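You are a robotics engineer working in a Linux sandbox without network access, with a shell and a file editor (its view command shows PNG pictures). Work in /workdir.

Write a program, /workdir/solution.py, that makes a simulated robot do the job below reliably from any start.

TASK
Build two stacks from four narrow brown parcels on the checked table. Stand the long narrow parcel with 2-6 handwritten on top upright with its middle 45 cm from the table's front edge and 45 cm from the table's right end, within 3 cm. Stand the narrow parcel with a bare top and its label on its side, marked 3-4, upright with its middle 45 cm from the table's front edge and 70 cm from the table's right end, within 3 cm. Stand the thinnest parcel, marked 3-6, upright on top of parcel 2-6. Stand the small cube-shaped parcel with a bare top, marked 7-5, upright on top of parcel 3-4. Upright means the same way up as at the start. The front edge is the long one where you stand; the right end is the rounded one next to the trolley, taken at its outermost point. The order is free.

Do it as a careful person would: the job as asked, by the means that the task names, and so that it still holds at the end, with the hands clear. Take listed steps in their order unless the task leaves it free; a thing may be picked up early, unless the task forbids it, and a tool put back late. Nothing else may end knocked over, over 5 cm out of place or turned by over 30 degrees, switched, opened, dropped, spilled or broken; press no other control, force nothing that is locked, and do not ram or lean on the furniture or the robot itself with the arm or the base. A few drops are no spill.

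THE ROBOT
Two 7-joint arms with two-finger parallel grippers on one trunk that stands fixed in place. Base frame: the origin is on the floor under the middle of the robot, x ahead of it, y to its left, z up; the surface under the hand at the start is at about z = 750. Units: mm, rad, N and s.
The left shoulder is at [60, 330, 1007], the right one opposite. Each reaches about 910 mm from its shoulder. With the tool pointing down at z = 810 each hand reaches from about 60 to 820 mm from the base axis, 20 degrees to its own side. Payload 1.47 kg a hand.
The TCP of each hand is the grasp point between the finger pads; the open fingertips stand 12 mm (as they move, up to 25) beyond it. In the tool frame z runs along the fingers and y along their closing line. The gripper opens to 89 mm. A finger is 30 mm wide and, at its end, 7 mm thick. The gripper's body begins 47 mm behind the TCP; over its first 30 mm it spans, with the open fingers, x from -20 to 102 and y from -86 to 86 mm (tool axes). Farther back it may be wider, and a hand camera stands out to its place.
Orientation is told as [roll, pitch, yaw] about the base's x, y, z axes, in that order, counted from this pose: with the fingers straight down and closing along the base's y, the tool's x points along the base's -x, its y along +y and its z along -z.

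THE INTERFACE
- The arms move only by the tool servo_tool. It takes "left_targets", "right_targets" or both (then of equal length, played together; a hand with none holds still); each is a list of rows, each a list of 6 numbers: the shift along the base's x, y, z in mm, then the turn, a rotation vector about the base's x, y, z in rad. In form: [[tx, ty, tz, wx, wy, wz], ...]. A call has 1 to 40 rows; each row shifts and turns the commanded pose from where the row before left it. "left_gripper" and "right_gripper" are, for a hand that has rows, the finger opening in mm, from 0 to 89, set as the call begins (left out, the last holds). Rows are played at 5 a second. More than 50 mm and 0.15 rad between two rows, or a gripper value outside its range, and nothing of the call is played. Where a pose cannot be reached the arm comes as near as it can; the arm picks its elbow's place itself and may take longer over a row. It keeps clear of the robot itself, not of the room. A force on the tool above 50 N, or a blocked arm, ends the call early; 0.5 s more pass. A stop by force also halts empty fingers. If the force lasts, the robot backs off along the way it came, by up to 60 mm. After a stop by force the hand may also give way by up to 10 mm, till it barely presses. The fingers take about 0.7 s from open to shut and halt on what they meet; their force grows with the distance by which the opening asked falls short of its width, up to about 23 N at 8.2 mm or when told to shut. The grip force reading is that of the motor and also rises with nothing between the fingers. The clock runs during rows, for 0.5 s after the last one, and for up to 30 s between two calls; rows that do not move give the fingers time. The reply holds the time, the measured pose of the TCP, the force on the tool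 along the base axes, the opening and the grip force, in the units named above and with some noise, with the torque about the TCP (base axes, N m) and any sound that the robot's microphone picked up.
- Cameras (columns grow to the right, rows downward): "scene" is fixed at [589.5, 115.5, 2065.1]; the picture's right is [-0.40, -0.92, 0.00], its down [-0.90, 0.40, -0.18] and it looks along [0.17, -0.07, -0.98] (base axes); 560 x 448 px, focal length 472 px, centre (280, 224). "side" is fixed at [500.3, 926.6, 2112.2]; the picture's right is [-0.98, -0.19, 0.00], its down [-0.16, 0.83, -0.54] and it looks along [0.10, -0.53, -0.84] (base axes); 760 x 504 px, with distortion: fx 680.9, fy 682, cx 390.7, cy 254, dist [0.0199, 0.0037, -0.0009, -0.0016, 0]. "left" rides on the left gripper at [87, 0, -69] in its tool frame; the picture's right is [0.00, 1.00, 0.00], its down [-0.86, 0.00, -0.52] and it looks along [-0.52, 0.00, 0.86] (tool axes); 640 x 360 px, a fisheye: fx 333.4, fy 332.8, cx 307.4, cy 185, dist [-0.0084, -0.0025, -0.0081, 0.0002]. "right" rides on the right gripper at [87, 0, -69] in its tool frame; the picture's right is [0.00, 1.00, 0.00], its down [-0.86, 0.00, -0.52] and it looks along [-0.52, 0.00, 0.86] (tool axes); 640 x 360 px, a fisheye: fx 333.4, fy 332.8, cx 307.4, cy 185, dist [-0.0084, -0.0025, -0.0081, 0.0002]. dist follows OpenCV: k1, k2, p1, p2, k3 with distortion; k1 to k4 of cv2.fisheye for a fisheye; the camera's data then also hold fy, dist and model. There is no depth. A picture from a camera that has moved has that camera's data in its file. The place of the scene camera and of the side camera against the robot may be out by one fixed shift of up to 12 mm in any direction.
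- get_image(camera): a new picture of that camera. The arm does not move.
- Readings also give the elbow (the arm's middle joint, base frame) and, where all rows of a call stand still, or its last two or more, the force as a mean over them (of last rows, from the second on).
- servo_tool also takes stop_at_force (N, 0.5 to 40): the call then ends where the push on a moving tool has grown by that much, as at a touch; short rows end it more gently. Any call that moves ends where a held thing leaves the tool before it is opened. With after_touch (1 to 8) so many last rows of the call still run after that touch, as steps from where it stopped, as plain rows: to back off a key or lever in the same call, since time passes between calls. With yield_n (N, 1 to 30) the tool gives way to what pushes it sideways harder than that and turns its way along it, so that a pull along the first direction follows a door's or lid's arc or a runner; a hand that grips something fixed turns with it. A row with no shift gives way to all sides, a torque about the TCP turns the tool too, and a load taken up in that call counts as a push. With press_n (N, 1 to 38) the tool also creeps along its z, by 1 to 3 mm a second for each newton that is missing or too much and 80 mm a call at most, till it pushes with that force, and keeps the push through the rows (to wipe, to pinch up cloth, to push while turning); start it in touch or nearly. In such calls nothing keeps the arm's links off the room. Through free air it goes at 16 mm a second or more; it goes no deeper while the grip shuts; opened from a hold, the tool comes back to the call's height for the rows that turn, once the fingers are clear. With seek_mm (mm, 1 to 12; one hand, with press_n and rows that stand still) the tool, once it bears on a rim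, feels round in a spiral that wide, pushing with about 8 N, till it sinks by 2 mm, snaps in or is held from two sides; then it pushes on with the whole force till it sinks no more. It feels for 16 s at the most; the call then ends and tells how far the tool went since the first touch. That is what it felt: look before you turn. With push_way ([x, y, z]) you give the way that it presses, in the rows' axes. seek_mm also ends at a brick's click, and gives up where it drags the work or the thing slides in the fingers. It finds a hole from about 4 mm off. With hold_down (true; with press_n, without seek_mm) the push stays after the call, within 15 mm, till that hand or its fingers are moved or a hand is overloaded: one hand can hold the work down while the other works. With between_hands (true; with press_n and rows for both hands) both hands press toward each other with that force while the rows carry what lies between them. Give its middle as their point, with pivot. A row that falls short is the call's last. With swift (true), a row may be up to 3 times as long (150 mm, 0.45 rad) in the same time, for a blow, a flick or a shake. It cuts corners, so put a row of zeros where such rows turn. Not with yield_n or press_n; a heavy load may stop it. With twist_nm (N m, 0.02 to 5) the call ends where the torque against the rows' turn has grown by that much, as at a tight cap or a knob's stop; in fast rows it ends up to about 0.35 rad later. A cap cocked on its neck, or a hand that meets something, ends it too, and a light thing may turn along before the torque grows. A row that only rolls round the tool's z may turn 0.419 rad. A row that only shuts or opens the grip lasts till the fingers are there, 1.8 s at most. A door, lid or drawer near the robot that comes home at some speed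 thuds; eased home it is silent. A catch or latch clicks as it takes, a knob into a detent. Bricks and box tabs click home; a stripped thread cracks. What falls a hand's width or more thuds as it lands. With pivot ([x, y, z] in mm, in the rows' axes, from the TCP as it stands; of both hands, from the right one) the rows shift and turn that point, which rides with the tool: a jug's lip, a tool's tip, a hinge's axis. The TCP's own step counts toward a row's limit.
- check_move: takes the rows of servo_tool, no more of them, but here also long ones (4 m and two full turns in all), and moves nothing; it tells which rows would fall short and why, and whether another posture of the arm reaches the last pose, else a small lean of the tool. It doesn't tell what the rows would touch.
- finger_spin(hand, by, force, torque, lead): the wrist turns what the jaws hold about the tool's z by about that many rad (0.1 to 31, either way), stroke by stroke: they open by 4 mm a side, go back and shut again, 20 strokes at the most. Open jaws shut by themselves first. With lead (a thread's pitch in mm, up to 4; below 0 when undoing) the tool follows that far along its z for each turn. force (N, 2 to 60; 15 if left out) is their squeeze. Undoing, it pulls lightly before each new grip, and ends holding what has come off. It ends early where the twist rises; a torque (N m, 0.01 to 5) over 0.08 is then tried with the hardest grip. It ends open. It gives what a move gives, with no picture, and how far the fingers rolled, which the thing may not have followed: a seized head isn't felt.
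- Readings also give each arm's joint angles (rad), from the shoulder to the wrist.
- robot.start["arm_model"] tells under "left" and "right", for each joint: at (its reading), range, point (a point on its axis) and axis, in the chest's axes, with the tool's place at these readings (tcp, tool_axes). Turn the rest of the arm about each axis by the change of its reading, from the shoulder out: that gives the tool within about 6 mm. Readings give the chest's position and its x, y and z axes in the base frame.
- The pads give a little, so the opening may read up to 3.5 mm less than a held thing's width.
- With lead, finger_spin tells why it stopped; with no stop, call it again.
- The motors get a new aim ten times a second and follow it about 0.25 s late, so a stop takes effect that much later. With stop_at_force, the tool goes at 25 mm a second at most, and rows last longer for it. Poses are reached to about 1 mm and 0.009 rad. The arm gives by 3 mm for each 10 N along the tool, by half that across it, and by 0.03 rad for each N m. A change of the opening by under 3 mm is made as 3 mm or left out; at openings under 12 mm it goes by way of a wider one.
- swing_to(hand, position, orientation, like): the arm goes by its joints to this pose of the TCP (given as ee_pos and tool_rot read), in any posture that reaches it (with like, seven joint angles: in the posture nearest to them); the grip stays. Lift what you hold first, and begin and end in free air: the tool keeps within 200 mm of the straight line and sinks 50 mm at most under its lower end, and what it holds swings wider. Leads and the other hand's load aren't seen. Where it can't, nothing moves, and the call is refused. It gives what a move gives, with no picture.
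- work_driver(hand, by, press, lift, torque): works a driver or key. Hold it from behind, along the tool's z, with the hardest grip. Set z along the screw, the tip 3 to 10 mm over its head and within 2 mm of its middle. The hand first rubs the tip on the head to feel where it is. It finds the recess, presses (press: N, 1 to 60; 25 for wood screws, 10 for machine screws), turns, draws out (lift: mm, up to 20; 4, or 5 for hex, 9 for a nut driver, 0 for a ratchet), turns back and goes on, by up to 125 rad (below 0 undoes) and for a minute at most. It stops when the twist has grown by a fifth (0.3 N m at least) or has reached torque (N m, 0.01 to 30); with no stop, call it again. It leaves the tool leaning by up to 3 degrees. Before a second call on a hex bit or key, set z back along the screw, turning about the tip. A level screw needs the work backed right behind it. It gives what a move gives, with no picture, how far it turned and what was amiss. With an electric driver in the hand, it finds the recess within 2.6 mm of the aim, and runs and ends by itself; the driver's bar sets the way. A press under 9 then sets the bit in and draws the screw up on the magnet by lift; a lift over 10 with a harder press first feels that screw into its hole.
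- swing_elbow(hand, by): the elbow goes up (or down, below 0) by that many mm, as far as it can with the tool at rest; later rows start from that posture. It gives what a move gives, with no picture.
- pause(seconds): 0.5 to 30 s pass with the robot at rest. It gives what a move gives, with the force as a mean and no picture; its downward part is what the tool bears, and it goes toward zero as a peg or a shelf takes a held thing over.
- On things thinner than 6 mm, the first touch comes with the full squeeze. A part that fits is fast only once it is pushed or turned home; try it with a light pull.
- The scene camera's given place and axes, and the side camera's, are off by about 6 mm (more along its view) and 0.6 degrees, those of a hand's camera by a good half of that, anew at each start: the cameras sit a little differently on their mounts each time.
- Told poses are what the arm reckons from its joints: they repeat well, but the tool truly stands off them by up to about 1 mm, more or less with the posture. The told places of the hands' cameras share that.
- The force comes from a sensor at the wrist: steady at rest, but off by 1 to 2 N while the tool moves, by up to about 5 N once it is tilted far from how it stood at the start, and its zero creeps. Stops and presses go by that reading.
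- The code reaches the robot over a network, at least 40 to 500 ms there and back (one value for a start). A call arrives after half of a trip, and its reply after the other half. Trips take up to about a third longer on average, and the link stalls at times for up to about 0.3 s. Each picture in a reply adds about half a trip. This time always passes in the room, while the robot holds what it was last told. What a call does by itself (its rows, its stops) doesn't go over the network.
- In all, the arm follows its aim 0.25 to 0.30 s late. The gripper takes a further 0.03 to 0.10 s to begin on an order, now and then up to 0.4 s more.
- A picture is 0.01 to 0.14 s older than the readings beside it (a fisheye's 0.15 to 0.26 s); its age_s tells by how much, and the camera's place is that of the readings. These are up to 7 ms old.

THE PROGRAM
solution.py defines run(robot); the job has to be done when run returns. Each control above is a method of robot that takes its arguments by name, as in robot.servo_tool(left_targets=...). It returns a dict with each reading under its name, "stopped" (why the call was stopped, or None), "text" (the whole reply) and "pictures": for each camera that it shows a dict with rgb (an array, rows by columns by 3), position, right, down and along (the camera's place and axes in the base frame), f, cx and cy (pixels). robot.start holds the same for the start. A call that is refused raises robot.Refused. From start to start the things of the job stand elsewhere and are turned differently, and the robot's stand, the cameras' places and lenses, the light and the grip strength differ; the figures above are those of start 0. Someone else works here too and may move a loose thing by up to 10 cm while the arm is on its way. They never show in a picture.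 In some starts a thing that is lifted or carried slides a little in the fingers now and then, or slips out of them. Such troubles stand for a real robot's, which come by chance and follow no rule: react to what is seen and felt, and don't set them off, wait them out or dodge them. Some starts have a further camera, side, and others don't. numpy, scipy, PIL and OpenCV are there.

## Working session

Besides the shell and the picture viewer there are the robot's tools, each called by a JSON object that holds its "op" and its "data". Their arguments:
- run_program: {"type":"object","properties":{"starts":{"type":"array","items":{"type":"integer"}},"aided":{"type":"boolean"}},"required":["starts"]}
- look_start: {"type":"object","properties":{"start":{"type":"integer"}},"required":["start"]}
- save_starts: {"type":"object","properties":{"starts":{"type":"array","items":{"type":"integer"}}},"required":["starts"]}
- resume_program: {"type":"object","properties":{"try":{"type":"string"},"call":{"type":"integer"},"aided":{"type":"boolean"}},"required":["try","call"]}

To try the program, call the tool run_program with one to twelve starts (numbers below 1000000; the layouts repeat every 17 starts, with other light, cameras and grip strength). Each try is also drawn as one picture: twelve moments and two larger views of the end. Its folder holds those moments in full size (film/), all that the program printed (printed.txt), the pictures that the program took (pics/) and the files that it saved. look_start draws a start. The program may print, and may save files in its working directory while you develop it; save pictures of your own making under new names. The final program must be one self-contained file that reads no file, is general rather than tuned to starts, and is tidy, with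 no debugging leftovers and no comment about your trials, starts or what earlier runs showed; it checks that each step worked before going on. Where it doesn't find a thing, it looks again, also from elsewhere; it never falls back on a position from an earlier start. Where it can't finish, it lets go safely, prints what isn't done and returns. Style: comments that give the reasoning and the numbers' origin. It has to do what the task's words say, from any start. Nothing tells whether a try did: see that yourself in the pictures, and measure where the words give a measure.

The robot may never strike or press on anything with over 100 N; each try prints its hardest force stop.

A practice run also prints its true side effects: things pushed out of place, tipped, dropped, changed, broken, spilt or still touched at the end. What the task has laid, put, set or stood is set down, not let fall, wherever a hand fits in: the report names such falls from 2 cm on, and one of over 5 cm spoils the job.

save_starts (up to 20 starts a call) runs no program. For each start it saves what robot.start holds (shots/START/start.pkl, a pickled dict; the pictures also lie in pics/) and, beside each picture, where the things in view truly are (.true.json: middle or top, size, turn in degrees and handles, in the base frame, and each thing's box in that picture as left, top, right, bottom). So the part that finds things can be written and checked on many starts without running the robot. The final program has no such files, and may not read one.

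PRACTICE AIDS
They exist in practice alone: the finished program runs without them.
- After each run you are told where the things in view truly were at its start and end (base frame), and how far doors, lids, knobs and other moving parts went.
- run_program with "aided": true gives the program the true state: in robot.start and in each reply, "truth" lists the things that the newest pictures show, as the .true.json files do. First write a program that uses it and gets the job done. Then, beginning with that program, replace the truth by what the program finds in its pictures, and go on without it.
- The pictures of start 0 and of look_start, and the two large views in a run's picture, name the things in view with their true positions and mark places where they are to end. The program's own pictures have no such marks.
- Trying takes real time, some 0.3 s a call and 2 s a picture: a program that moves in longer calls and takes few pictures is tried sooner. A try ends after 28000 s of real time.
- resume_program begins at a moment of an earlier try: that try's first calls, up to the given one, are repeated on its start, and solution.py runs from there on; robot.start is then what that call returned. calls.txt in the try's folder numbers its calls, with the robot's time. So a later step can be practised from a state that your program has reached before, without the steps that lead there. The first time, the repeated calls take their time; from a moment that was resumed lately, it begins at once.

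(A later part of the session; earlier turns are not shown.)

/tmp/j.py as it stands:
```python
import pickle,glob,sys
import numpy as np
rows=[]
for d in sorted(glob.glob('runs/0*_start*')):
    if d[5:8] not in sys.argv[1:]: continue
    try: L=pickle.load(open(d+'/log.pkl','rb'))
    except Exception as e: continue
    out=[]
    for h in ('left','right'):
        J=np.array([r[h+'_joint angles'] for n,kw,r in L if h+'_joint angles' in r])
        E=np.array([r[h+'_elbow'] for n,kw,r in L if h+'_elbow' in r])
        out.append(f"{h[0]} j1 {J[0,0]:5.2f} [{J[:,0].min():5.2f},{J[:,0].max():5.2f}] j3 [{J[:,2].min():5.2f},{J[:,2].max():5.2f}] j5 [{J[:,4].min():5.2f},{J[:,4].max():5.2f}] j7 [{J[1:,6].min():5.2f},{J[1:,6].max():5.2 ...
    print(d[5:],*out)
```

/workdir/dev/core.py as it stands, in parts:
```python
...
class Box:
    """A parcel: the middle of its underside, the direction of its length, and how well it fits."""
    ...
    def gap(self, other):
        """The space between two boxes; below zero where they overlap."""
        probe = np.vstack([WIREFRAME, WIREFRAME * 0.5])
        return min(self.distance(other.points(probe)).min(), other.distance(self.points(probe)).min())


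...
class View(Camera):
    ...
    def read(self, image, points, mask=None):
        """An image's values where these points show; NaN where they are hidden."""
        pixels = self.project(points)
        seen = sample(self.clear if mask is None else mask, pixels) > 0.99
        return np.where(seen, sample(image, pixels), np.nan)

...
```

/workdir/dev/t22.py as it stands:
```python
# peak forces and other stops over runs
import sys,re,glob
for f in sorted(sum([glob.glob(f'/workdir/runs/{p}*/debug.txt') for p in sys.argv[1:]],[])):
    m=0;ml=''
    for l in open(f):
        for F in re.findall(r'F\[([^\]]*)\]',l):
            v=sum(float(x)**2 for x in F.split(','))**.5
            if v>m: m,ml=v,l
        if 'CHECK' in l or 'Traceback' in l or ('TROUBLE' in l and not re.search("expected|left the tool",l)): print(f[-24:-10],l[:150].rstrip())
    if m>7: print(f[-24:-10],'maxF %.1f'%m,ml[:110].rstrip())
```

```bash
cd /workdir && python3 dev/t22.py 020; python3 /tmp/j.py 020 | cut -c1-200; grep -h "INHAND" runs/020*/debug.txt | cut -c1-130
```

```text
s/020_start262 maxF 7.5   #56 94.0 l n3 [592.1, 139.2, 840.1] F[-2.5, 0.5, 7.1] w77.7
020_start260 l j1  1.28 [-0.31, 1.28] j3 [-0.48, 0.48] j5 [-0.64,-0.04] j7 [-0.01, 1.30] ez 1138 r j1  0.68 [ 0.02, 1.20] j3 [-0.79, 0.17] j5 [-0.69, 1.00] j7 [-1.29, 1.25] ez 1082
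020_start261 l j1  0.94 [ 0.13, 1.19] j3 [-0.78,-0.01] j5 [-0.27, 0.84] j7 [-1.47, 0.56] ez 1121 r j1  0.97 [-0.14, 0.97] j3 [-0.30, 0.38] j5 [-0.85, 0.07] j7 [-0.12, 1.48] ez 1095
020_start262 l j1  0.94 [ 0.05, 1.25] j3 [-0.83, 0.04] j5 [-0.32, 0.79] j7 [-1.88, 0.64] ez 1128 r j1  1.07 [-0.50, 1.07] j3 [-0.38, 0.74] j5 [-0.83, 0.27] j7 [-0.28, 1.97] ez 1096
020_start263 l j1  0.92 [-0.49, 0.92] j3 [-0.31, 0.73] j5 [-0.79, 0.02] j7 [ 0.02, 2.19] ez 1096 r j1  1.00 [ 0.03, 1.00] j3 [-0.33, 0.12] j5 [-0.25,-0.04] j7 [-0.02, 0.48] ez 1119
020_start264 l j1  1.50 [-0.01, 1.50] j3 [-0.81, 0.11] j5 [-0.44, 0.34] j7 [-0.36, 0.67] ez 1098 r j1  1.00 [ 0.02, 1.16] j3 [-0.76, 0.21] j5 [-0.58, 0.78] j7 [-1.51, 0.87] ez 1122
020_start265 l j1  0.94 [-0.03, 1.64] j3 [-1.11, 0.12] j5 [-0.81, 1.22] j7 [-1.98, 1.17] ez 1087 r j1  0.98 [-0.35, 0.98] j3 [-0.31, 0.59] j5 [-1.76, 0.19] j7 [-0.21, 1.87] ez 1071
020_start266 l j1  0.95 [-0.15, 0.95] j3 [-0.32, 0.37] j5 [-0.96,-0.06] j7 [ 0.01, 1.36] ez 1096 r j1  0.98 [ 0.09, 1.33] j3 [-0.89, 0.05] j5 [-0.32, 0.82] j7 [-1.61, 0.73] ez 1119
020_start267 l j1  0.91 [ 0.00, 1.00] j3 [-0.62, 0.12] j5 [-0.47, 0.75] j7 [-1.48, 0.84] ez 1180 r j1  0.94 [ 0.17, 1.38] j3 [-0.94, 0.02] j5 [-0.66, 0.78] j7 [-1.90, 0.59] ez 1163
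020_start268 l j1  1.28 [-0.32, 1.28] j3 [-0.51, 0.47] j5 [-0.64, 0.16] j7 [-0.18, 1.50] ez 1189 r j1  0.97 [ 0.12, 0.97] j3 [-0.63, 0.05] j5 [-0.33, 0.67] j7 [-1.93, 0.76] ez 1138
020_start269 l j1  1.09 [ 0.10, 1.32] j3 [-0.89, 0.01] j5 [-0.33, 0.82] j7 [-1.76, 0.58] ez 1121 r j1  1.00 [-0.04, 1.00] j3 [-0.34, 0.26] j5 [-0.78, 0.01] j7 [-0.06, 1.13] ez 1097
020_start270 l j1  1.02 [-0.30, 1.02] j3 [-0.37, 0.56] j5 [-0.65,-0.02] j7 [ 0.00, 1.99] ez 1186 r j1  0.71 [ 0.11, 0.71] j3 [-0.22, 0.09] j5 [-0.54,-0.01] j7 [ 0.02, 0.98] ez 1140
020_start271 l j1  1.08 [-0.39, 1.08] j3 [-0.39, 0.64] j5 [-0.75,-0.00] j7 [ 0.01, 1.96] ez 1096 r j1  0.99 [ 0.14, 1.12] j3 [-0.72, 0.06] j5 [-0.56, 0.75] j7 [-1.49, 0.80] ez 1120
INHAND 3-4 slide 26.4 (592.6,135.3,746.6,3.3 f1.10 h120) true [590.0, 138.0] z750.0 yaw-90.0 tilt2
INHAND 3-6 slide 26.6 (800.4,-245.6,749.6,0.0 f1.23 h120) true [800.0, -247.0] z750.0 yaw1.0 tilt0
INHAND 3-6 slide 26.1 (800.1,-246.9,750.1,1.2 f1.35 h120) true [800.0, -247.0] z750.0 yaw1.0 tilt0
INHAND 7-5 slide 0.6 (810.1,326.1,779.0,2.1 f-1.15 h90) true [778.0, 324.0] z750.0 yaw89.0 tilt0
INHAND 2-6 slide 25.6 (681.7,-237.3,748.6,-1.0 f0.88 h120) true [672.0, -237.0] z750.0 yaw-89.0 tilt0
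INHAND 3-6 slide 25.0 (612.6,-209.8,750.9,-1.5 f1.46 h120) true [613.0, -210.0] z751.0 yaw178.0 tilt0
INHAND 3-6 slide 27.2 (808.5,-294.9,748.2,-0.4 f0.28 h120) true [791.0, -295.0] z750.0 yaw-1.0 tilt0
INHAND 7-5 slide 12.8 (538.2,352.8,762.9,29.8 f0.80 h90) true [540.0, 354.0] z761.0 yaw-59.0 tilt3
INHAND 7-5 slide 12.4 (810.6,275.6,776.0,-0.6 f0.87 h90) true [812.0, 275.0] z774.0 yaw-90.0 tilt3
INHAND 7-5 slide 12.9 (810.9,275.6,895.1,-0.6 f0.88 h90) true [812.0, 275.0] z894.0 yaw-90.0 tilt3
INHAND 3-6 slide 27.2 (548.5,-278.7,748.2,78.0 f1.52 h120) true [549.0, -278.0] z750.0 yaw-101.0 tilt0
INHAND 3-6 slide 33.6 (747.7,-248.1,741.9,-0.1 f0.69 h120) true [749.0, -247.0] z750.0 yaw-179.0 tilt0
INHAND 3-6 slide 26.9 (752.4,-248.4,748.6,0.3 f1.42 h120) true [753.0, -248.0] z750.0 yaw-179.0 tilt0
INHAND 7-5 slide 20.4 (759.2,371.7,756.0,-0.7 f-1.34 h90) true [720.0, 373.0] z750.0 yaw-90.0 tilt0
```

{"op": "run_program", "data": {"starts": [272,273,274,275,276,277,278,279,280,281,282,283], "aided": true}}

```text
start 272: the program ran to its end; ended at 214 s after 150 calls; force stops 0; side effects: none; picture: runs/021_start272/film.png
truly, at the start (base frame, mm): parcel middle [584.0, -19.0, 810.0], turned -90.0 degrees; sorting table top [960.0, 60.0, 750.0], turned -90.0 degrees; parcel middle [565.0, 239.0, 810.0], turned -90.0 degrees; parcel middle [568.0, -224.0, 810.0], turned -43.0 degrees; parcel middle [599.0, 379.0, 795.0], turned -33.0 degrees
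truly, at the end (base frame, mm): parcel middle [810.0, -98.0, 810.0], turned -91.0 degrees; sorting table top [960.0, 60.0, 750.0], turned -90.0 degrees; parcel middle [812.0, 153.0, 810.0], turned -90.0 degrees; parcel middle [810.0, -99.0, 930.0], turned -1.0 degrees; parcel middle [815.0, 153.0, 915.0], turned -91.0 degrees
truly, parts that move: scanner trigger slides from 0 (shut) to 5 (open) mm: -0 at the start, -0 to -0 on the way, -0 at the end
Looking again: parcel 2-6 isn't where it was expected
Parcel 2-6 has slid in the fingers; setting it down for a new grip
Parcel 3-6 has slid in the fingers; setting it down for a new grip
Parcel 3-6 has slid in the fingers; setting it down for a new grip
Looking again: parcel 3-6 isn't where it was expected
Parcel 3-6 has slid in the fingers; setting it down for a new grip
Both stacks stand in place.

start 273: the program ran to its end; ended at 143 s after 87 calls; force stops 0; side effects: none; picture: runs/021_start273/film.png
truly, at the start (base frame, mm): parcel middle [496.0, -4.0, 810.0], turned -90.0 degrees; sorting table top [910.0, 60.0, 750.0], turned -90.0 degrees; parcel middle [544.0, 192.0, 810.0], turned -90.0 degrees; parcel middle [530.0, -287.0, 810.0], turned -180.0 degrees; parcel middle [485.0, 365.0, 795.0], turned -106.0 degrees
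truly, at the end (base frame, mm): parcel middle [758.0, -96.0, 810.0], turned -90.0 degrees; sorting table top [910.0, 60.0, 750.0], turned -90.0 degrees; parcel middle [758.0, 154.0, 810.0], turned -90.0 degrees; parcel middle [758.0, -96.0, 930.0], turned 180.0 degrees; parcel middle [758.0, 153.0, 915.0], turned -90.0 degrees
truly, parts that move: scanner trigger slides from 0 (shut) to 5 (open) mm: -0 at the start, -0 to -0 on the way, -0 at the end
Looking again: parcel 7-5 isn't where it was expected
Both stacks stand in place.

start 274: the program ran to its end; ended at 160 s after 83 calls; force stops 0; side effects: none; picture: runs/021_start274/film.png
truly, at the start (base frame, mm): parcel middle [527.0, -69.0, 810.0], turned -90.0 degrees; sorting table top [910.0, 60.0, 750.0], turned -90.0 degrees; parcel middle [506.0, 214.0, 810.0], turned -90.0 degrees; parcel middle [512.0, -201.0, 810.0], turned 171.0 degrees; parcel middle [496.0, 370.0, 795.0], turned 131.0 degrees
truly, at the end (base frame, mm): parcel middle [758.0, -97.0, 810.0], turned -90.0 degrees; sorting table top [910.0, 60.0, 750.0], turned -90.0 degrees; parcel middle [760.0, 152.0, 810.0], turned -90.0 degrees; parcel middle [759.0, -96.0, 930.0], turned 180.0 degrees; parcel middle [763.0, 151.0, 915.0], turned 90.0 degrees
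truly, parts that move: scanner trigger slides from 0 (shut) to 5 (open) mm: -0 at the start, -0 to -0 on the way, -0 at the end
Both stacks stand in place.

start 275: the program ran to its end; ended at 143 s after 81 calls; force stops 0; side effects: none; picture: runs/021_start275/film.png
truly, at the start (base frame, mm): parcel middle [612.0, -127.0, 810.0], turned -90.0 degrees; sorting table top [960.0, 10.0, 750.0], turned -90.0 degrees; parcel middle [539.0, 135.0, 810.0], turned -90.0 degrees; parcel middle [584.0, -287.0, 810.0], turned -24.0 degrees; parcel middle [597.0, 269.0, 795.0], turned 174.0 degrees
truly, at the end (base frame, mm): parcel middle [810.0, -149.0, 810.0], turned -90.0 degrees; sorting table top [960.0, 10.0, 750.0], turned -90.0 degrees; parcel middle [809.0, 102.0, 810.0], turned -90.0 degrees; parcel middle [810.0, -150.0, 930.0], turned 0.0 degrees; parcel middle [811.0, 102.0, 915.0], turned -90.0 degrees
truly, parts that move: scanner trigger slides from 0 (shut) to 5 (open) mm: -0 at the start, -0 to -0 on the way, -0 at the end
Both stacks stand in place.

start 276: the program ran to its end; ended at 154 s after 100 calls; force stops 0; side effects: none; picture: runs/021_start276/film.png
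truly, at the start (base frame, mm): parcel middle [612.0, -37.0, 810.0], turned -90.0 degrees; sorting table top [1010.0, 60.0, 750.0], turned -90.0 degrees; parcel middle [641.0, 132.0, 810.0], turned -90.0 degrees; parcel middle [622.0, -184.0, 810.0], turned 36.0 degrees; parcel middle [590.0, 406.0, 795.0], turned 70.0 degrees
truly, at the end (base frame, mm): parcel middle [860.0, -97.0, 810.0], turned -90.0 degrees; sorting table top [1010.0, 60.0, 750.0], turned -90.0 degrees; parcel middle [862.0, 154.0, 810.0], turned -90.0 degrees; parcel middle [860.0, -98.0, 930.0], turned -1.0 degrees; parcel middle [862.0, 153.0, 915.0], turned 90.0 degrees
truly, parts that move: scanner trigger slides from 0 (shut) to 5 (open) mm: -0 at the start, -0 to -0 on the way, -0 at the end
Parcel 7-5 has slid in the fingers; setting it down for a new grip
Both stacks stand in place.

start 277: the program ran to its end; ended at 143 s after 92 calls; force stops 0; side effects: none; picture: runs/021_start277/film.png
truly, at the start (base frame, mm): parcel middle [540.0, 32.0, 810.0], turned -90.0 degrees; sorting table top [960.0, 110.0, 750.0], turned -90.0 degrees; parcel middle [598.0, 229.0, 810.0], turned -90.0 degrees; parcel middle [599.0, -143.0, 810.0], turned -140.0 degrees; parcel middle [566.0, 436.0, 795.0], turned -37.0 degrees
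truly, at the end (base frame, mm): parcel middle [811.0, -47.0, 810.0], turned -91.0 degrees; sorting table top [960.0, 110.0, 750.0], turned -90.0 degrees; parcel middle [811.0, 205.0, 810.0], turned -90.0 degrees; parcel middle [810.0, -46.0, 930.0], turned 180.0 degrees; parcel middle [815.0, 204.0, 915.0], turned -90.0 degrees
truly, parts that move: scanner trigger slides from 0 (shut) to 5 (open) mm: -0 at the start, -0 to -0 on the way, -0 at the end
Looking again: parcel 3-4 isn't where it was expected
Both stacks stand in place.

start 278: the program ran to its end; ended at 228 s after 157 calls; force stops 0; side effects: none; picture: runs/021_start278/film.png
truly, at the start (base frame, mm): parcel middle [569.0, -156.0, 810.0], turned -90.0 degrees; sorting table top [960.0, 60.0, 750.0], turned -90.0 degrees; parcel middle [575.0, 163.0, 810.0], turned -90.0 degrees; parcel middle [580.0, -276.0, 810.0], turned 147.0 degrees; parcel middle [526.0, 338.0, 795.0], turned -129.0 degrees
truly, at the end (base frame, mm): parcel middle [810.0, -95.0, 810.0], turned -90.0 degrees; sorting table top [960.0, 60.0, 750.0], turned -90.0 degrees; parcel middle [810.0, 156.0, 810.0], turned -90.0 degrees; parcel middle [810.0, -95.0, 930.0], turned 180.0 degrees; parcel middle [811.0, 156.0, 915.0], turned -90.0 degrees
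truly, parts that move: scanner trigger slides from 0 (shut) to 5 (open) mm: -0 at the start, -0 to -0 on the way, -0 at the end
Parcel 2-6 has slid in the fingers; setting it down for a new grip
Looking again: parcel 2-6 isn't where it was expected
Looking again: parcel 3-4 isn't where it was expected
Parcel 7-5 has slid in the fingers; setting it down for a new grip
Looking again: parcel 7-5 isn't where it was expected
Both stacks stand in place.

start 279: the program ran to its end; ended at 183 s after 115 calls; force stops 0; side effects: none; picture: runs/021_start279/film.png
truly, at the start (base frame, mm): parcel middle [612.0, -24.0, 810.0], turned -90.0 degrees; sorting table top [960.0, 60.0, 750.0], turned -90.0 degrees; parcel middle [590.0, 141.0, 810.0], turned -90.0 degrees; parcel middle [568.0, -244.0, 810.0], turned -60.0 degrees; parcel middle [579.0, 423.0, 795.0], turned 32.0 degrees
truly, at the end (base frame, mm): parcel middle [810.0, -96.0, 810.0], turned -90.0 degrees; sorting table top [960.0, 60.0, 750.0], turned -90.0 degrees; parcel middle [812.0, 153.0, 810.0], turned -90.0 degrees; parcel middle [808.0, -97.0, 930.0], turned 0.0 degrees; parcel middle [813.0, 151.0, 915.0], turned 90.0 degrees
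truly, parts that move: scanner trigger slides from 0 (shut) to 5 (open) mm: -0 at the start, -0 to -0 on the way, -0 at the end
Looking again: parcel 3-4 isn't where it was expected
Parcel 3-4 has slid in the fingers; setting it down for a new grip
Parcel 3-6 has slid in the fingers; setting it down for a new grip
Both stacks stand in place.

start 280: the program ran to its end; ended at 139 s after 82 calls; force stops 0; side effects: none; picture: runs/021_start280/film.png
truly, at the start (base frame, mm): parcel middle [610.0, -171.0, 810.0], turned -90.0 degrees; sorting table top [960.0, 10.0, 750.0], turned -90.0 degrees; parcel middle [614.0, 88.0, 810.0], turned -90.0 degrees; parcel middle [598.0, -340.0, 810.0], turned -15.0 degrees; parcel middle [585.0, 339.0, 795.0], turned -179.0 degrees
truly, at the end (base frame, mm): parcel middle [810.0, -146.0, 810.0], turned -90.0 degrees; sorting table top [960.0, 10.0, 750.0], turned -90.0 degrees; parcel middle [810.0, 104.0, 810.0], turned -90.0 degrees; parcel middle [810.0, -146.0, 930.0], turned 0.0 degrees; parcel middle [812.0, 102.0, 915.0], turned -91.0 degrees
truly, parts that move: scanner trigger slides from 0 (shut) to 5 (open) mm: -0 at the start, -0 to -0 on the way, -0 at the end
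Both stacks stand in place.

start 281: the program ran to its end; ended at 252 s after 155 calls; force stops 0; side effects: none; picture: runs/021_start281/film.png
truly, at the start (base frame, mm): parcel middle [580.0, -33.0, 810.0], turned -90.0 degrees; sorting table top [960.0, 10.0, 750.0], turned -90.0 degrees; parcel middle [586.0, 153.0, 810.0], turned -90.0 degrees; parcel middle [564.0, -266.0, 810.0], turned 54.0 degrees; parcel middle [573.0, 374.0, 795.0], turned 90.0 degrees
truly, at the end (base frame, mm): parcel middle [808.0, -144.0, 810.0], turned -90.0 degrees; sorting table top [960.0, 10.0, 750.0], turned -90.0 degrees; parcel middle [810.0, 105.0, 810.0], turned -90.0 degrees; parcel middle [807.0, -143.0, 930.0], turned 0.0 degrees; parcel middle [810.0, 104.0, 915.0], turned 90.0 degrees
truly, parts that move: scanner trigger slides from 0 (shut) to 5 (open) mm: -0 at the start, -0 to -0 on the way, -0 at the end
Looking again: parcel 2-6 isn't where it was expected
Looking again: the fingers touched something on their way down to parcel 2-6
Looking again: the fingers touched something on their way down to parcel 2-6
Looking again: the fingers touched something on their way down to parcel 2-6
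Both stacks stand in place.

start 282: the program ran to its end; ended at 210 s after 146 calls; force stops 0; side effects: none; picture: runs/021_start282/film.png
truly, at the start (base frame, mm): parcel middle [604.0, -33.0, 810.0], turned -90.0 degrees; sorting table top [1010.0, 60.0, 750.0], turned -90.0 degrees; parcel middle [620.0, 182.0, 810.0], turned -90.0 degrees; parcel middle [610.0, -209.0, 810.0], turned 178.0 degrees; parcel middle [569.0, 349.0, 795.0], turned 44.0 degrees
truly, at the end (base frame, mm): parcel middle [861.0, -97.0, 810.0], turned -90.0 degrees; sorting table top [1010.0, 60.0, 750.0], turned -90.0 degrees; parcel middle [862.0, 152.0, 810.0], turned -90.0 degrees; parcel middle [860.0, -98.0, 930.0], turned -180.0 degrees; parcel middle [862.0, 152.0, 915.0], turned 90.0 degrees
truly, parts that move: scanner trigger slides from 0 (shut) to 5 (open) mm: -0 at the start, -0 to -0 on the way, -0 at the end
Parcel 2-6 has slid in the fingers; setting it down for a new grip
Looking again: parcel 2-6 isn't where it was expected
Looking again: stopped in row 7 (right hand): the held thing left the tool; the commanded pose is now the measured one
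Parcel 7-5 has slid in the fingers; setting it down for a new grip
Both stacks stand in place.

start 283: the program ran to its end; ended at 146 s after 81 calls; force stops 0; side effects: none; picture: runs/021_start283/film.png
truly, at the start (base frame, mm): parcel middle [609.0, -25.0, 810.0], turned -90.0 degrees; sorting table top [960.0, 10.0, 750.0], turned -90.0 degrees; parcel middle [607.0, 130.0, 810.0], turned -90.0 degrees; parcel middle [589.0, -280.0, 810.0], turned 57.0 degrees; parcel middle [601.0, 374.0, 795.0], turned -60.0 degrees
truly, at the end (base frame, mm): parcel middle [808.0, -147.0, 810.0], turned -91.0 degrees; sorting table top [960.0, 10.0, 750.0], turned -90.0 degrees; parcel middle [810.0, 105.0, 810.0], turned -90.0 degrees; parcel middle [808.0, -148.0, 930.0], turned -1.0 degrees; parcel middle [811.0, 104.0, 915.0], turned -90.0 degrees
truly, parts that move: scanner trigger slides from 0 (shut) to 5 (open) mm: -0 at the start, -0 to -0 on the way, -0 at the end
Both stacks stand in place.
```

```bash
cd /workdir && python3 dev/t22.py 021; cut -c1-190 runs/021_start281/debug.txt | sed -n 1,95p | grep -v "SWING\|7-5\|3-6 (\|l n[0-9]* \[[56][0-9][0-9]\.[0-9], [12][0-9][0-9]\.[0-9], 11"
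```

```text
s/021_start281 TROUBLE in take the fingers touched something on their way down to parcel 2-6
s/021_start281 TROUBLE in take the fingers touched something on their way down to parcel 2-6
s/021_start281 TROUBLE in take the fingers touched something on their way down to parcel 2-6
s/021_start281   CHECK right hand would fall short: row 4, 5, 6, 7, 8 (row 4: the arm would meet the other arm; short by 64.0 mm and 0.017 rad; another posture of th
s/021_start281   CHECK right hand would fall short: row 4, 5, 6, 7, 8 (row 4: the arm would meet the other arm; short by 65.0 mm and 0.017 rad; another posture of th
s/021_start281   CHECK right hand would fall short: row 4, 5, 6, 7, 8 (row 4: the arm would meet the other arm; short by 125.0 mm and 0.052 rad; another posture of t
s/021_start281   CHECK right hand would fall short: row 4, 5, 6, 7, 8 (row 4: the arm would meet the other arm; short by 130.0 mm and 0.052 rad; another posture of t
s/021_start281   CHECK right hand would fall short: row 4, 5, 6, 7, 8 (row 4: the arm would meet the other arm; short by 134.0 mm and 0.052 rad; another posture of t
s/021_start281   CHECK right hand would fall short: row 3, 4, 5, 6, 7, 8 (row 3: the arm would meet the other arm; short by 7.0 mm and 0.0 rad; another posture of th
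s/021_start281   CHECK right hand would fall short: row 3, 4, 5, 6, 7, 8 (row 3: the arm would meet the other arm; short by 10.0 mm and 0.0 rad; another posture of t
s/021_start281   CHECK right hand would fall short: row 3, 4, 5, 6, 7, 8 (row 3: the arm would meet the other arm; short by 11.0 mm and 0.017 rad; another posture of
s/021_start281   CHECK right hand would fall short: row 3, 4, 5, 6, 7, 8 (row 3: the arm would meet the other arm; short by 11.0 mm and 0.017 rad; another posture of
s/021_start281   CHECK right hand would fall short: row 3, 4, 5, 6, 7, 8 (row 3: the arm would meet the other arm; short by 12.0 mm and 0.017 rad; another posture of
SURVEY cpu5.9 corner [ 380.5 -593.4] -0.0007 clutter 3223 {'left': [0.9, 0.8, 2.2, -12.0, 0.0, 4.0], 'right': [-0.8, -4.9, 1.4, 3.0, 0.0, -2.0]}
    2-6 (580.2,-31.6,750.0,0.0 f1.25 h120) true [580.0, -33.0] z750.0 yaw-90.0 tilt0
    3-4 (585.0,153.8,750.0,0.3 f1.36 h120) true [586.0, 153.0] z750.0 yaw-90.0 tilt0
PLAN cpu0.1 ('2-6', 'right', 'lean20 d32 o89.0 a0', [[[809, -144, 866]]])
  #8 19.3 l n14 [440.5, 350.4, 1130.6] F[-0.3, -0.2, -0.4] w88.7 r n14 [580.6, -33.4, 913.6] F[0.0, 0.4, 0.2] w88.7 
TROUBLE in look_at parcel 2-6 isn't where it was expected
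TROUBLE in take parcel 2-6 isn't where it was expected
SURVEY cpu4.8 corner [ 380.5 -593.4] -0.0007 clutter 3185 {'left': [0.9, 0.8, 2.2, -12.0, 0.0, 4.0], 'right': [-0.8, -4.9, 1.4, 3.0, 0.0, -2.0]}
    2-6 (593.2,67.1,750.0,4.7 f1.15 h120) true [594.0, 66.0] z750.0 yaw-86.0 tilt0
    3-4 (585.0,153.8,750.0,0.3 f1.36 h120) true [586.0, 153.0] z750.0 yaw-90.0 tilt0
PLAN cpu1.6 ('2-6', 'left', 'lean22 d11 o76.5 a-52', [[[547, 3, 863]]])
  #19 39.0 l n14 [542.1, 62.5, 914.8] F[-0.6, -0.2, -0.4] w88.7 r n14 [439.9, -350.3, 1130.3] F[-0.4, 0.5, 0.4] w88.7 
LOOK 2-6 (595.1,67.6,750.0,4.7 f1.09 h120) true [594.0, 66.0] z750.0 yaw-86.0 tilt0
  #21 40.8 l n3 [544.0, 64.0, 901.6] F[-0.4, 0.1, -0.2] w76.8 
  #22 42.9 l n9 [544.1, 62.9, 878.4] F[-0.3, -0.2, -0.1] w76.8 stopped in row 7 (left hand): the force on the tool changed by as much as was asked; the c
TROUBLE in take the fingers touched something on their way down to parcel 2-6
SURVEY cpu4.6 corner [ 380.5 -593.4] -0.0007 clutter 3399 {'left': [0.9, 0.8, 2.2, -12.0, 0.0, 4.0], 'right': [-0.8, -4.9, 1.4, 3.0, 0.0, -2.0]}
    2-6 (593.2,67.1,750.0,4.7 f1.15 h120) true [594.0, 66.0] z750.0 yaw-86.0 tilt0
    3-4 (585.0,153.8,750.0,0.3 f1.36 h120) true [586.0, 153.0] z750.0 yaw-90.0 tilt0
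PLAN cpu1.7 ('2-6', 'left', 'lean22 d11 o76.5 a-52', [[[547, 3, 863]]])
  #31 60.4 l n14 [541.3, 63.3, 915.1] F[-0.5, -0.2, -0.4] w88.7 r n14 [439.7, -350.2, 1129.5] F[0.0, 0.4, 1.0] w88.7 
LOOK 2-6 (595.4,68.0,750.0,4.7 f1.09 h120) true [594.0, 66.0] z750.0 yaw-86.0 tilt0
  #33 62.2 l n3 [543.4, 64.4, 901.9] F[-0.5, -0.1, -0.2] w76.8 
  #34 64.4 l n9 [543.5, 63.1, 878.1] F[-0.8, 0.2, 1.5] w77.2 stopped in row 7 (left hand): the force on the tool changed by as much as was asked; the c
TROUBLE in take the fingers touched something on their way down to parcel 2-6
SURVEY cpu5.2 corner [ 380.5 -593.4] -0.0007 clutter 3389 {'left': [0.9, 0.8, 2.2, -12.0, 0.0, 4.0], 'right': [-0.8, -4.9, 1.4, 3.0, 0.0, -2.0]}
    2-6 (593.2,67.1,750.0,4.7 f1.15 h120) true [594.0, 66.0] z750.0 yaw-86.0 tilt0
    3-4 (585.0,153.8,750.0,0.3 f1.36 h120) true [586.0, 153.0] z750.0 yaw-90.0 tilt0
PLAN cpu1.8 ('2-6', 'left', 'lean22 d11 o76.5 a-52', [[[547, 3, 863]]])
  #44 83.8 l n14 [541.0, 63.0, 914.3] F[-0.3, 0.3, -0.2] w88.7 r n14 [440.1, -349.8, 1129.3] F[-0.4, 0.8, 0.5] w88.7 
LOOK 2-6 (594.9,67.6,750.0,4.7 f1.10 h120) true [594.0, 66.0] z750.0 yaw-86.0 tilt0
  #46 85.6 l n3 [543.2, 63.2, 901.5] F[-0.3, 0.2, 0.0] w76.8 
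  #47 87.7 l n9 [543.2, 62.4, 877.4] F[-0.4, 0.2, -0.1] w76.8 stopped in row 7 (left hand): the force on the tool changed by as much as was asked; the c
TROUBLE in take the fingers touched something on their way down to parcel 2-6
SURVEY cpu5.0 corner [ 380.5 -593.4] -0.0007 clutter 3742 {'left': [0.9, 0.8, 2.2, -12.0, 0.0, 4.0], 'right': [-0.8, -4.9, 1.4, 3.0, 0.0, -2.0]}
    2-6 (593.2,67.1,750.0,4.7 f1.15 h120) true [594.0, 66.0] z750.0 yaw-86.0 tilt0
    3-4 (585.0,153.8,750.0,0.3 f1.36 h120) true [586.0, 155.0] z750.0 yaw-91.0 tilt0
PLAN cpu1.7 ('2-6', 'left', 'lean22 d11 o76.5 a-52', [[[547, 3, 863]]])
  #56 105.5 l n14 [541.8, 63.7, 915.7] F[-0.3, 0.3, -0.1] w88.7 r n14 [440.1, -349.5, 1129.2] F[-0.5, 0.5, 0.6] w88.7 
LOOK 2-6 (595.2,67.5,750.0,4.7 f1.08 h120) true [594.0, 66.0] z750.0 yaw-86.0 tilt0
  #58 107.3 l n3 [543.4, 63.8, 902.3] F[-0.1, 0.1, -0.1] w76.8 
  #59 109.9 l n9 [543.7, 63.8, 859.1] F[-0.4, 0.0, -0.1] w76.8 
  #60 111.5 l n3 [543.5, 63.7, 859.4] F[-0.1, 0.0, -0.2] w68.3 
GRIPPED 2-6 (595.2,67.5,741.8,4.4 f1.21 h120) true [594.0, 67.0] z750.0 yaw-86.0 tilt0
  #62 113.0 l n2 [543.4, 63.9, 862.4] F[-0.4, -0.2, -3.1] w68.3 
LABEL 2-6 True (595.2,67.5,741.8,4.4 f1.21 h120) true [594.0, 67.0] z753.0 yaw-86.0 tilt0
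  #64 115.3 l n5 [546.4, 3.6, 863.2] F[-0.1, 0.2, -3.0] w68.3 
  #65 116.6 l n4 [546.7, 4.0, 859.9] F[-0.3, 0.3, -2.7] w68.3 stopped in row 3 (left hand): the force on the tool changed by as much as was asked; the c
  #66 118.1 l n3 [546.7, 4.0, 859.8] F[-0.4, 0.2, -0.4] w76.0 
  #67 120.3 l n7 [546.5, 3.9, 960.1] F[-0.5, 0.0, -0.3] w76.0 
  #68 121.9 l n3 [546.5, 3.9, 960.1] F[-0.4, -0.1, 0.0] w88.7 
LOOK 2-6 (599.3,8.6,750.0,5.0 f1.29 h120) true [597.0, 7.0] z750.0 yaw-86.0 tilt0
  CHECK right hand would fall short: row 4, 5, 6, 7, 8 (row 4: the arm would meet the other arm; short by 64.0 mm and 0.017 rad; another posture of the arm reaches the last pose)
  CHECK right hand would fall short: row 4, 5, 6, 7, 8 (row 4: the arm would meet the other arm; short by 65.0 mm and 0.017 rad; another posture of the arm reaches the last pose)
  CHECK right hand would fall short: row 4, 5, 6, 7, 8 (row 4: the arm would meet the other arm; short by 125.0 mm and 0.052 rad; another posture of the arm reaches the last pose)
  CHECK right hand would fall short: row 4, 5, 6, 7, 8 (row 4: the arm would meet the other arm; short by 130.0 mm and 0.052 rad; another posture of the arm reaches the last pose)
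  CHECK right hand would fall short: row 4, 5, 6, 7, 8 (row 4: the arm would meet the other arm; short by 134.0 mm and 0.052 rad; another posture of the arm reaches the last pose)
  CHECK right hand would fall short: row 3, 4, 5, 6, 7, 8 (row 3: the arm would meet the other arm; short by 7.0 mm and 0.0 rad; another posture of the arm reaches the last pose)
  CHECK right hand would fall short: row 3, 4, 5, 6, 7, 8 (row 3: the arm would meet the other arm; short by 10.0 mm and 0.0 rad; another posture of the arm reaches the last pose)
  CHECK right hand would fall short: row 3, 4, 5, 6, 7, 8 (row 3: the arm would meet the other arm; short by 11.0 mm and 0.017 rad; another posture of the arm reaches the last pose)
  CHECK right hand would fall short: row 3, 4, 5, 6, 7, 8 (row 3: the arm would meet the other arm; short by 11.0 mm and 0.017 rad; another posture of the arm reaches the last pose)
  CHECK right hand would fall short: row 3, 4, 5, 6, 7, 8 (row 3: the arm would meet the other arm; short by 12.0 mm and 0.017 rad; another posture of the arm reaches the last pose)
PLAN cpu0.1 ('3-4', 'left', 'lean20 d32 o89.0 a0', [[[809, 106, 866]]])
  #81 128.9 l n14 [584.9, 153.4, 914.8] F[-0.7, 0.1, 0.1] w88.7 r n14 [440.0, -349.6, 1129.3] F[-0.8, 0.8, 0.6] w88.7 
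LOOK 3-4 (585.4,155.5,750.0,-1.4 f1.25 h120) true [585.0, 155.0] z750.0 yaw-91.0 tilt0
  #83 130.5 l n2 [586.0, 154.7, 915.1] F[-0.4, 0.1, -0.1] w88.7 
LOOK 3-4 (585.4,155.5,750.0,-1.1 f1.26 h120) true [585.0, 155.0] z750.0 yaw-91.0 tilt0
  #85 132.3 l n3 [585.5, 155.3, 902.0] F[-0.2, 0.0, -0.4] w88.7 
  #86 135.7 l n13 [585.2, 155.4, 838.5] F[-0.3, 0.1, -0.1] w88.7 
  #87 137.4 l n3 [585.7, 154.8, 840.8] F[0.8, -0.4, 2.2] w77.2 
GRIPPED 3-4 (585.2,147.8,754.5,0.2 f1.15 h120) true [587.0, 154.0] z750.0 yaw-91.0 tilt0
  #89 139.2 l n3 [585.6, 155.2, 866.0] F[-0.3, 0.3, -2.7] w76.8 
LABEL 3-4 True (585.2,147.8,754.5,0.2 f1.15 h120) true [587.0, 155.0] z775.0 yaw-91.0 tilt0
```

```bash
cd /workdir/dev && cat > t30.py <<'E'
import re,glob,numpy as np,itertools
from core import *
NOM={'2-6':(170,70,120),'3-4':(149,79,120),'3-6':(122,48,120),'7-5':(94,81,90)}
out=[]
for f in sorted(glob.glob('/workdir/runs/0*/debug.txt')):
    L=open(f).read().split('\n'); best=(999,)
    for i,l in enumerate(L):
        if l.startswith('SURVEY'):
            B={}
            for m in L[i+1:i+5]:
                r=re.match(r'\s+(\d-\d) \(([-\d.]+),([-\d.]+),([-\d.]+),([-\d.]+) ',m)
                if r and float(r[4])==750: B[r[1]]=Box(NOM[r[1]],float(r[2]),float(r[3]),750.,np.radians(float(r[5])))
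            for a,b in itertools.combinations(B,2):
                best=min(best,(round(B[a].gap(B[b])),a,b,i))
    out.append((best,f[14:-10]))
out.sort()
print(len(out)); 
for o in out[:16]: print(o)
E
python3 t30.py
```

```text
103
((-3, '2-6', '3-6', 3), '018_start251')
((-1, '2-6', '3-6', 107), '016_start251')
((7, '2-6', '3-4', 14), '021_start281')
((7, '2-6', '3-6', 15), '020_start268')
((23, '2-6', '3-6', 15), '009_start112')
((26, '2-6', '3-6', 34), '011_start219')
((26, '2-6', '3-6', 131), '008_start0')
((27, '3-4', '7-5', 27), '012_start224')
((30, '2-6', '3-6', 2), '011_start210')
((30, '2-6', '3-6', 2), '012_start227')
((30, '2-6', '3-6', 4), '021_start278')
((31, '2-6', '3-6', 2), '016_start244')
((31, '2-6', '3-6', 2), '020_start261')
((31, '2-6', '3-6', 13), '013_start237')
((32, '2-6', '3-6', 13), '011_start216')
((35, '2-6', '3-6', 13), '020_start267')
```

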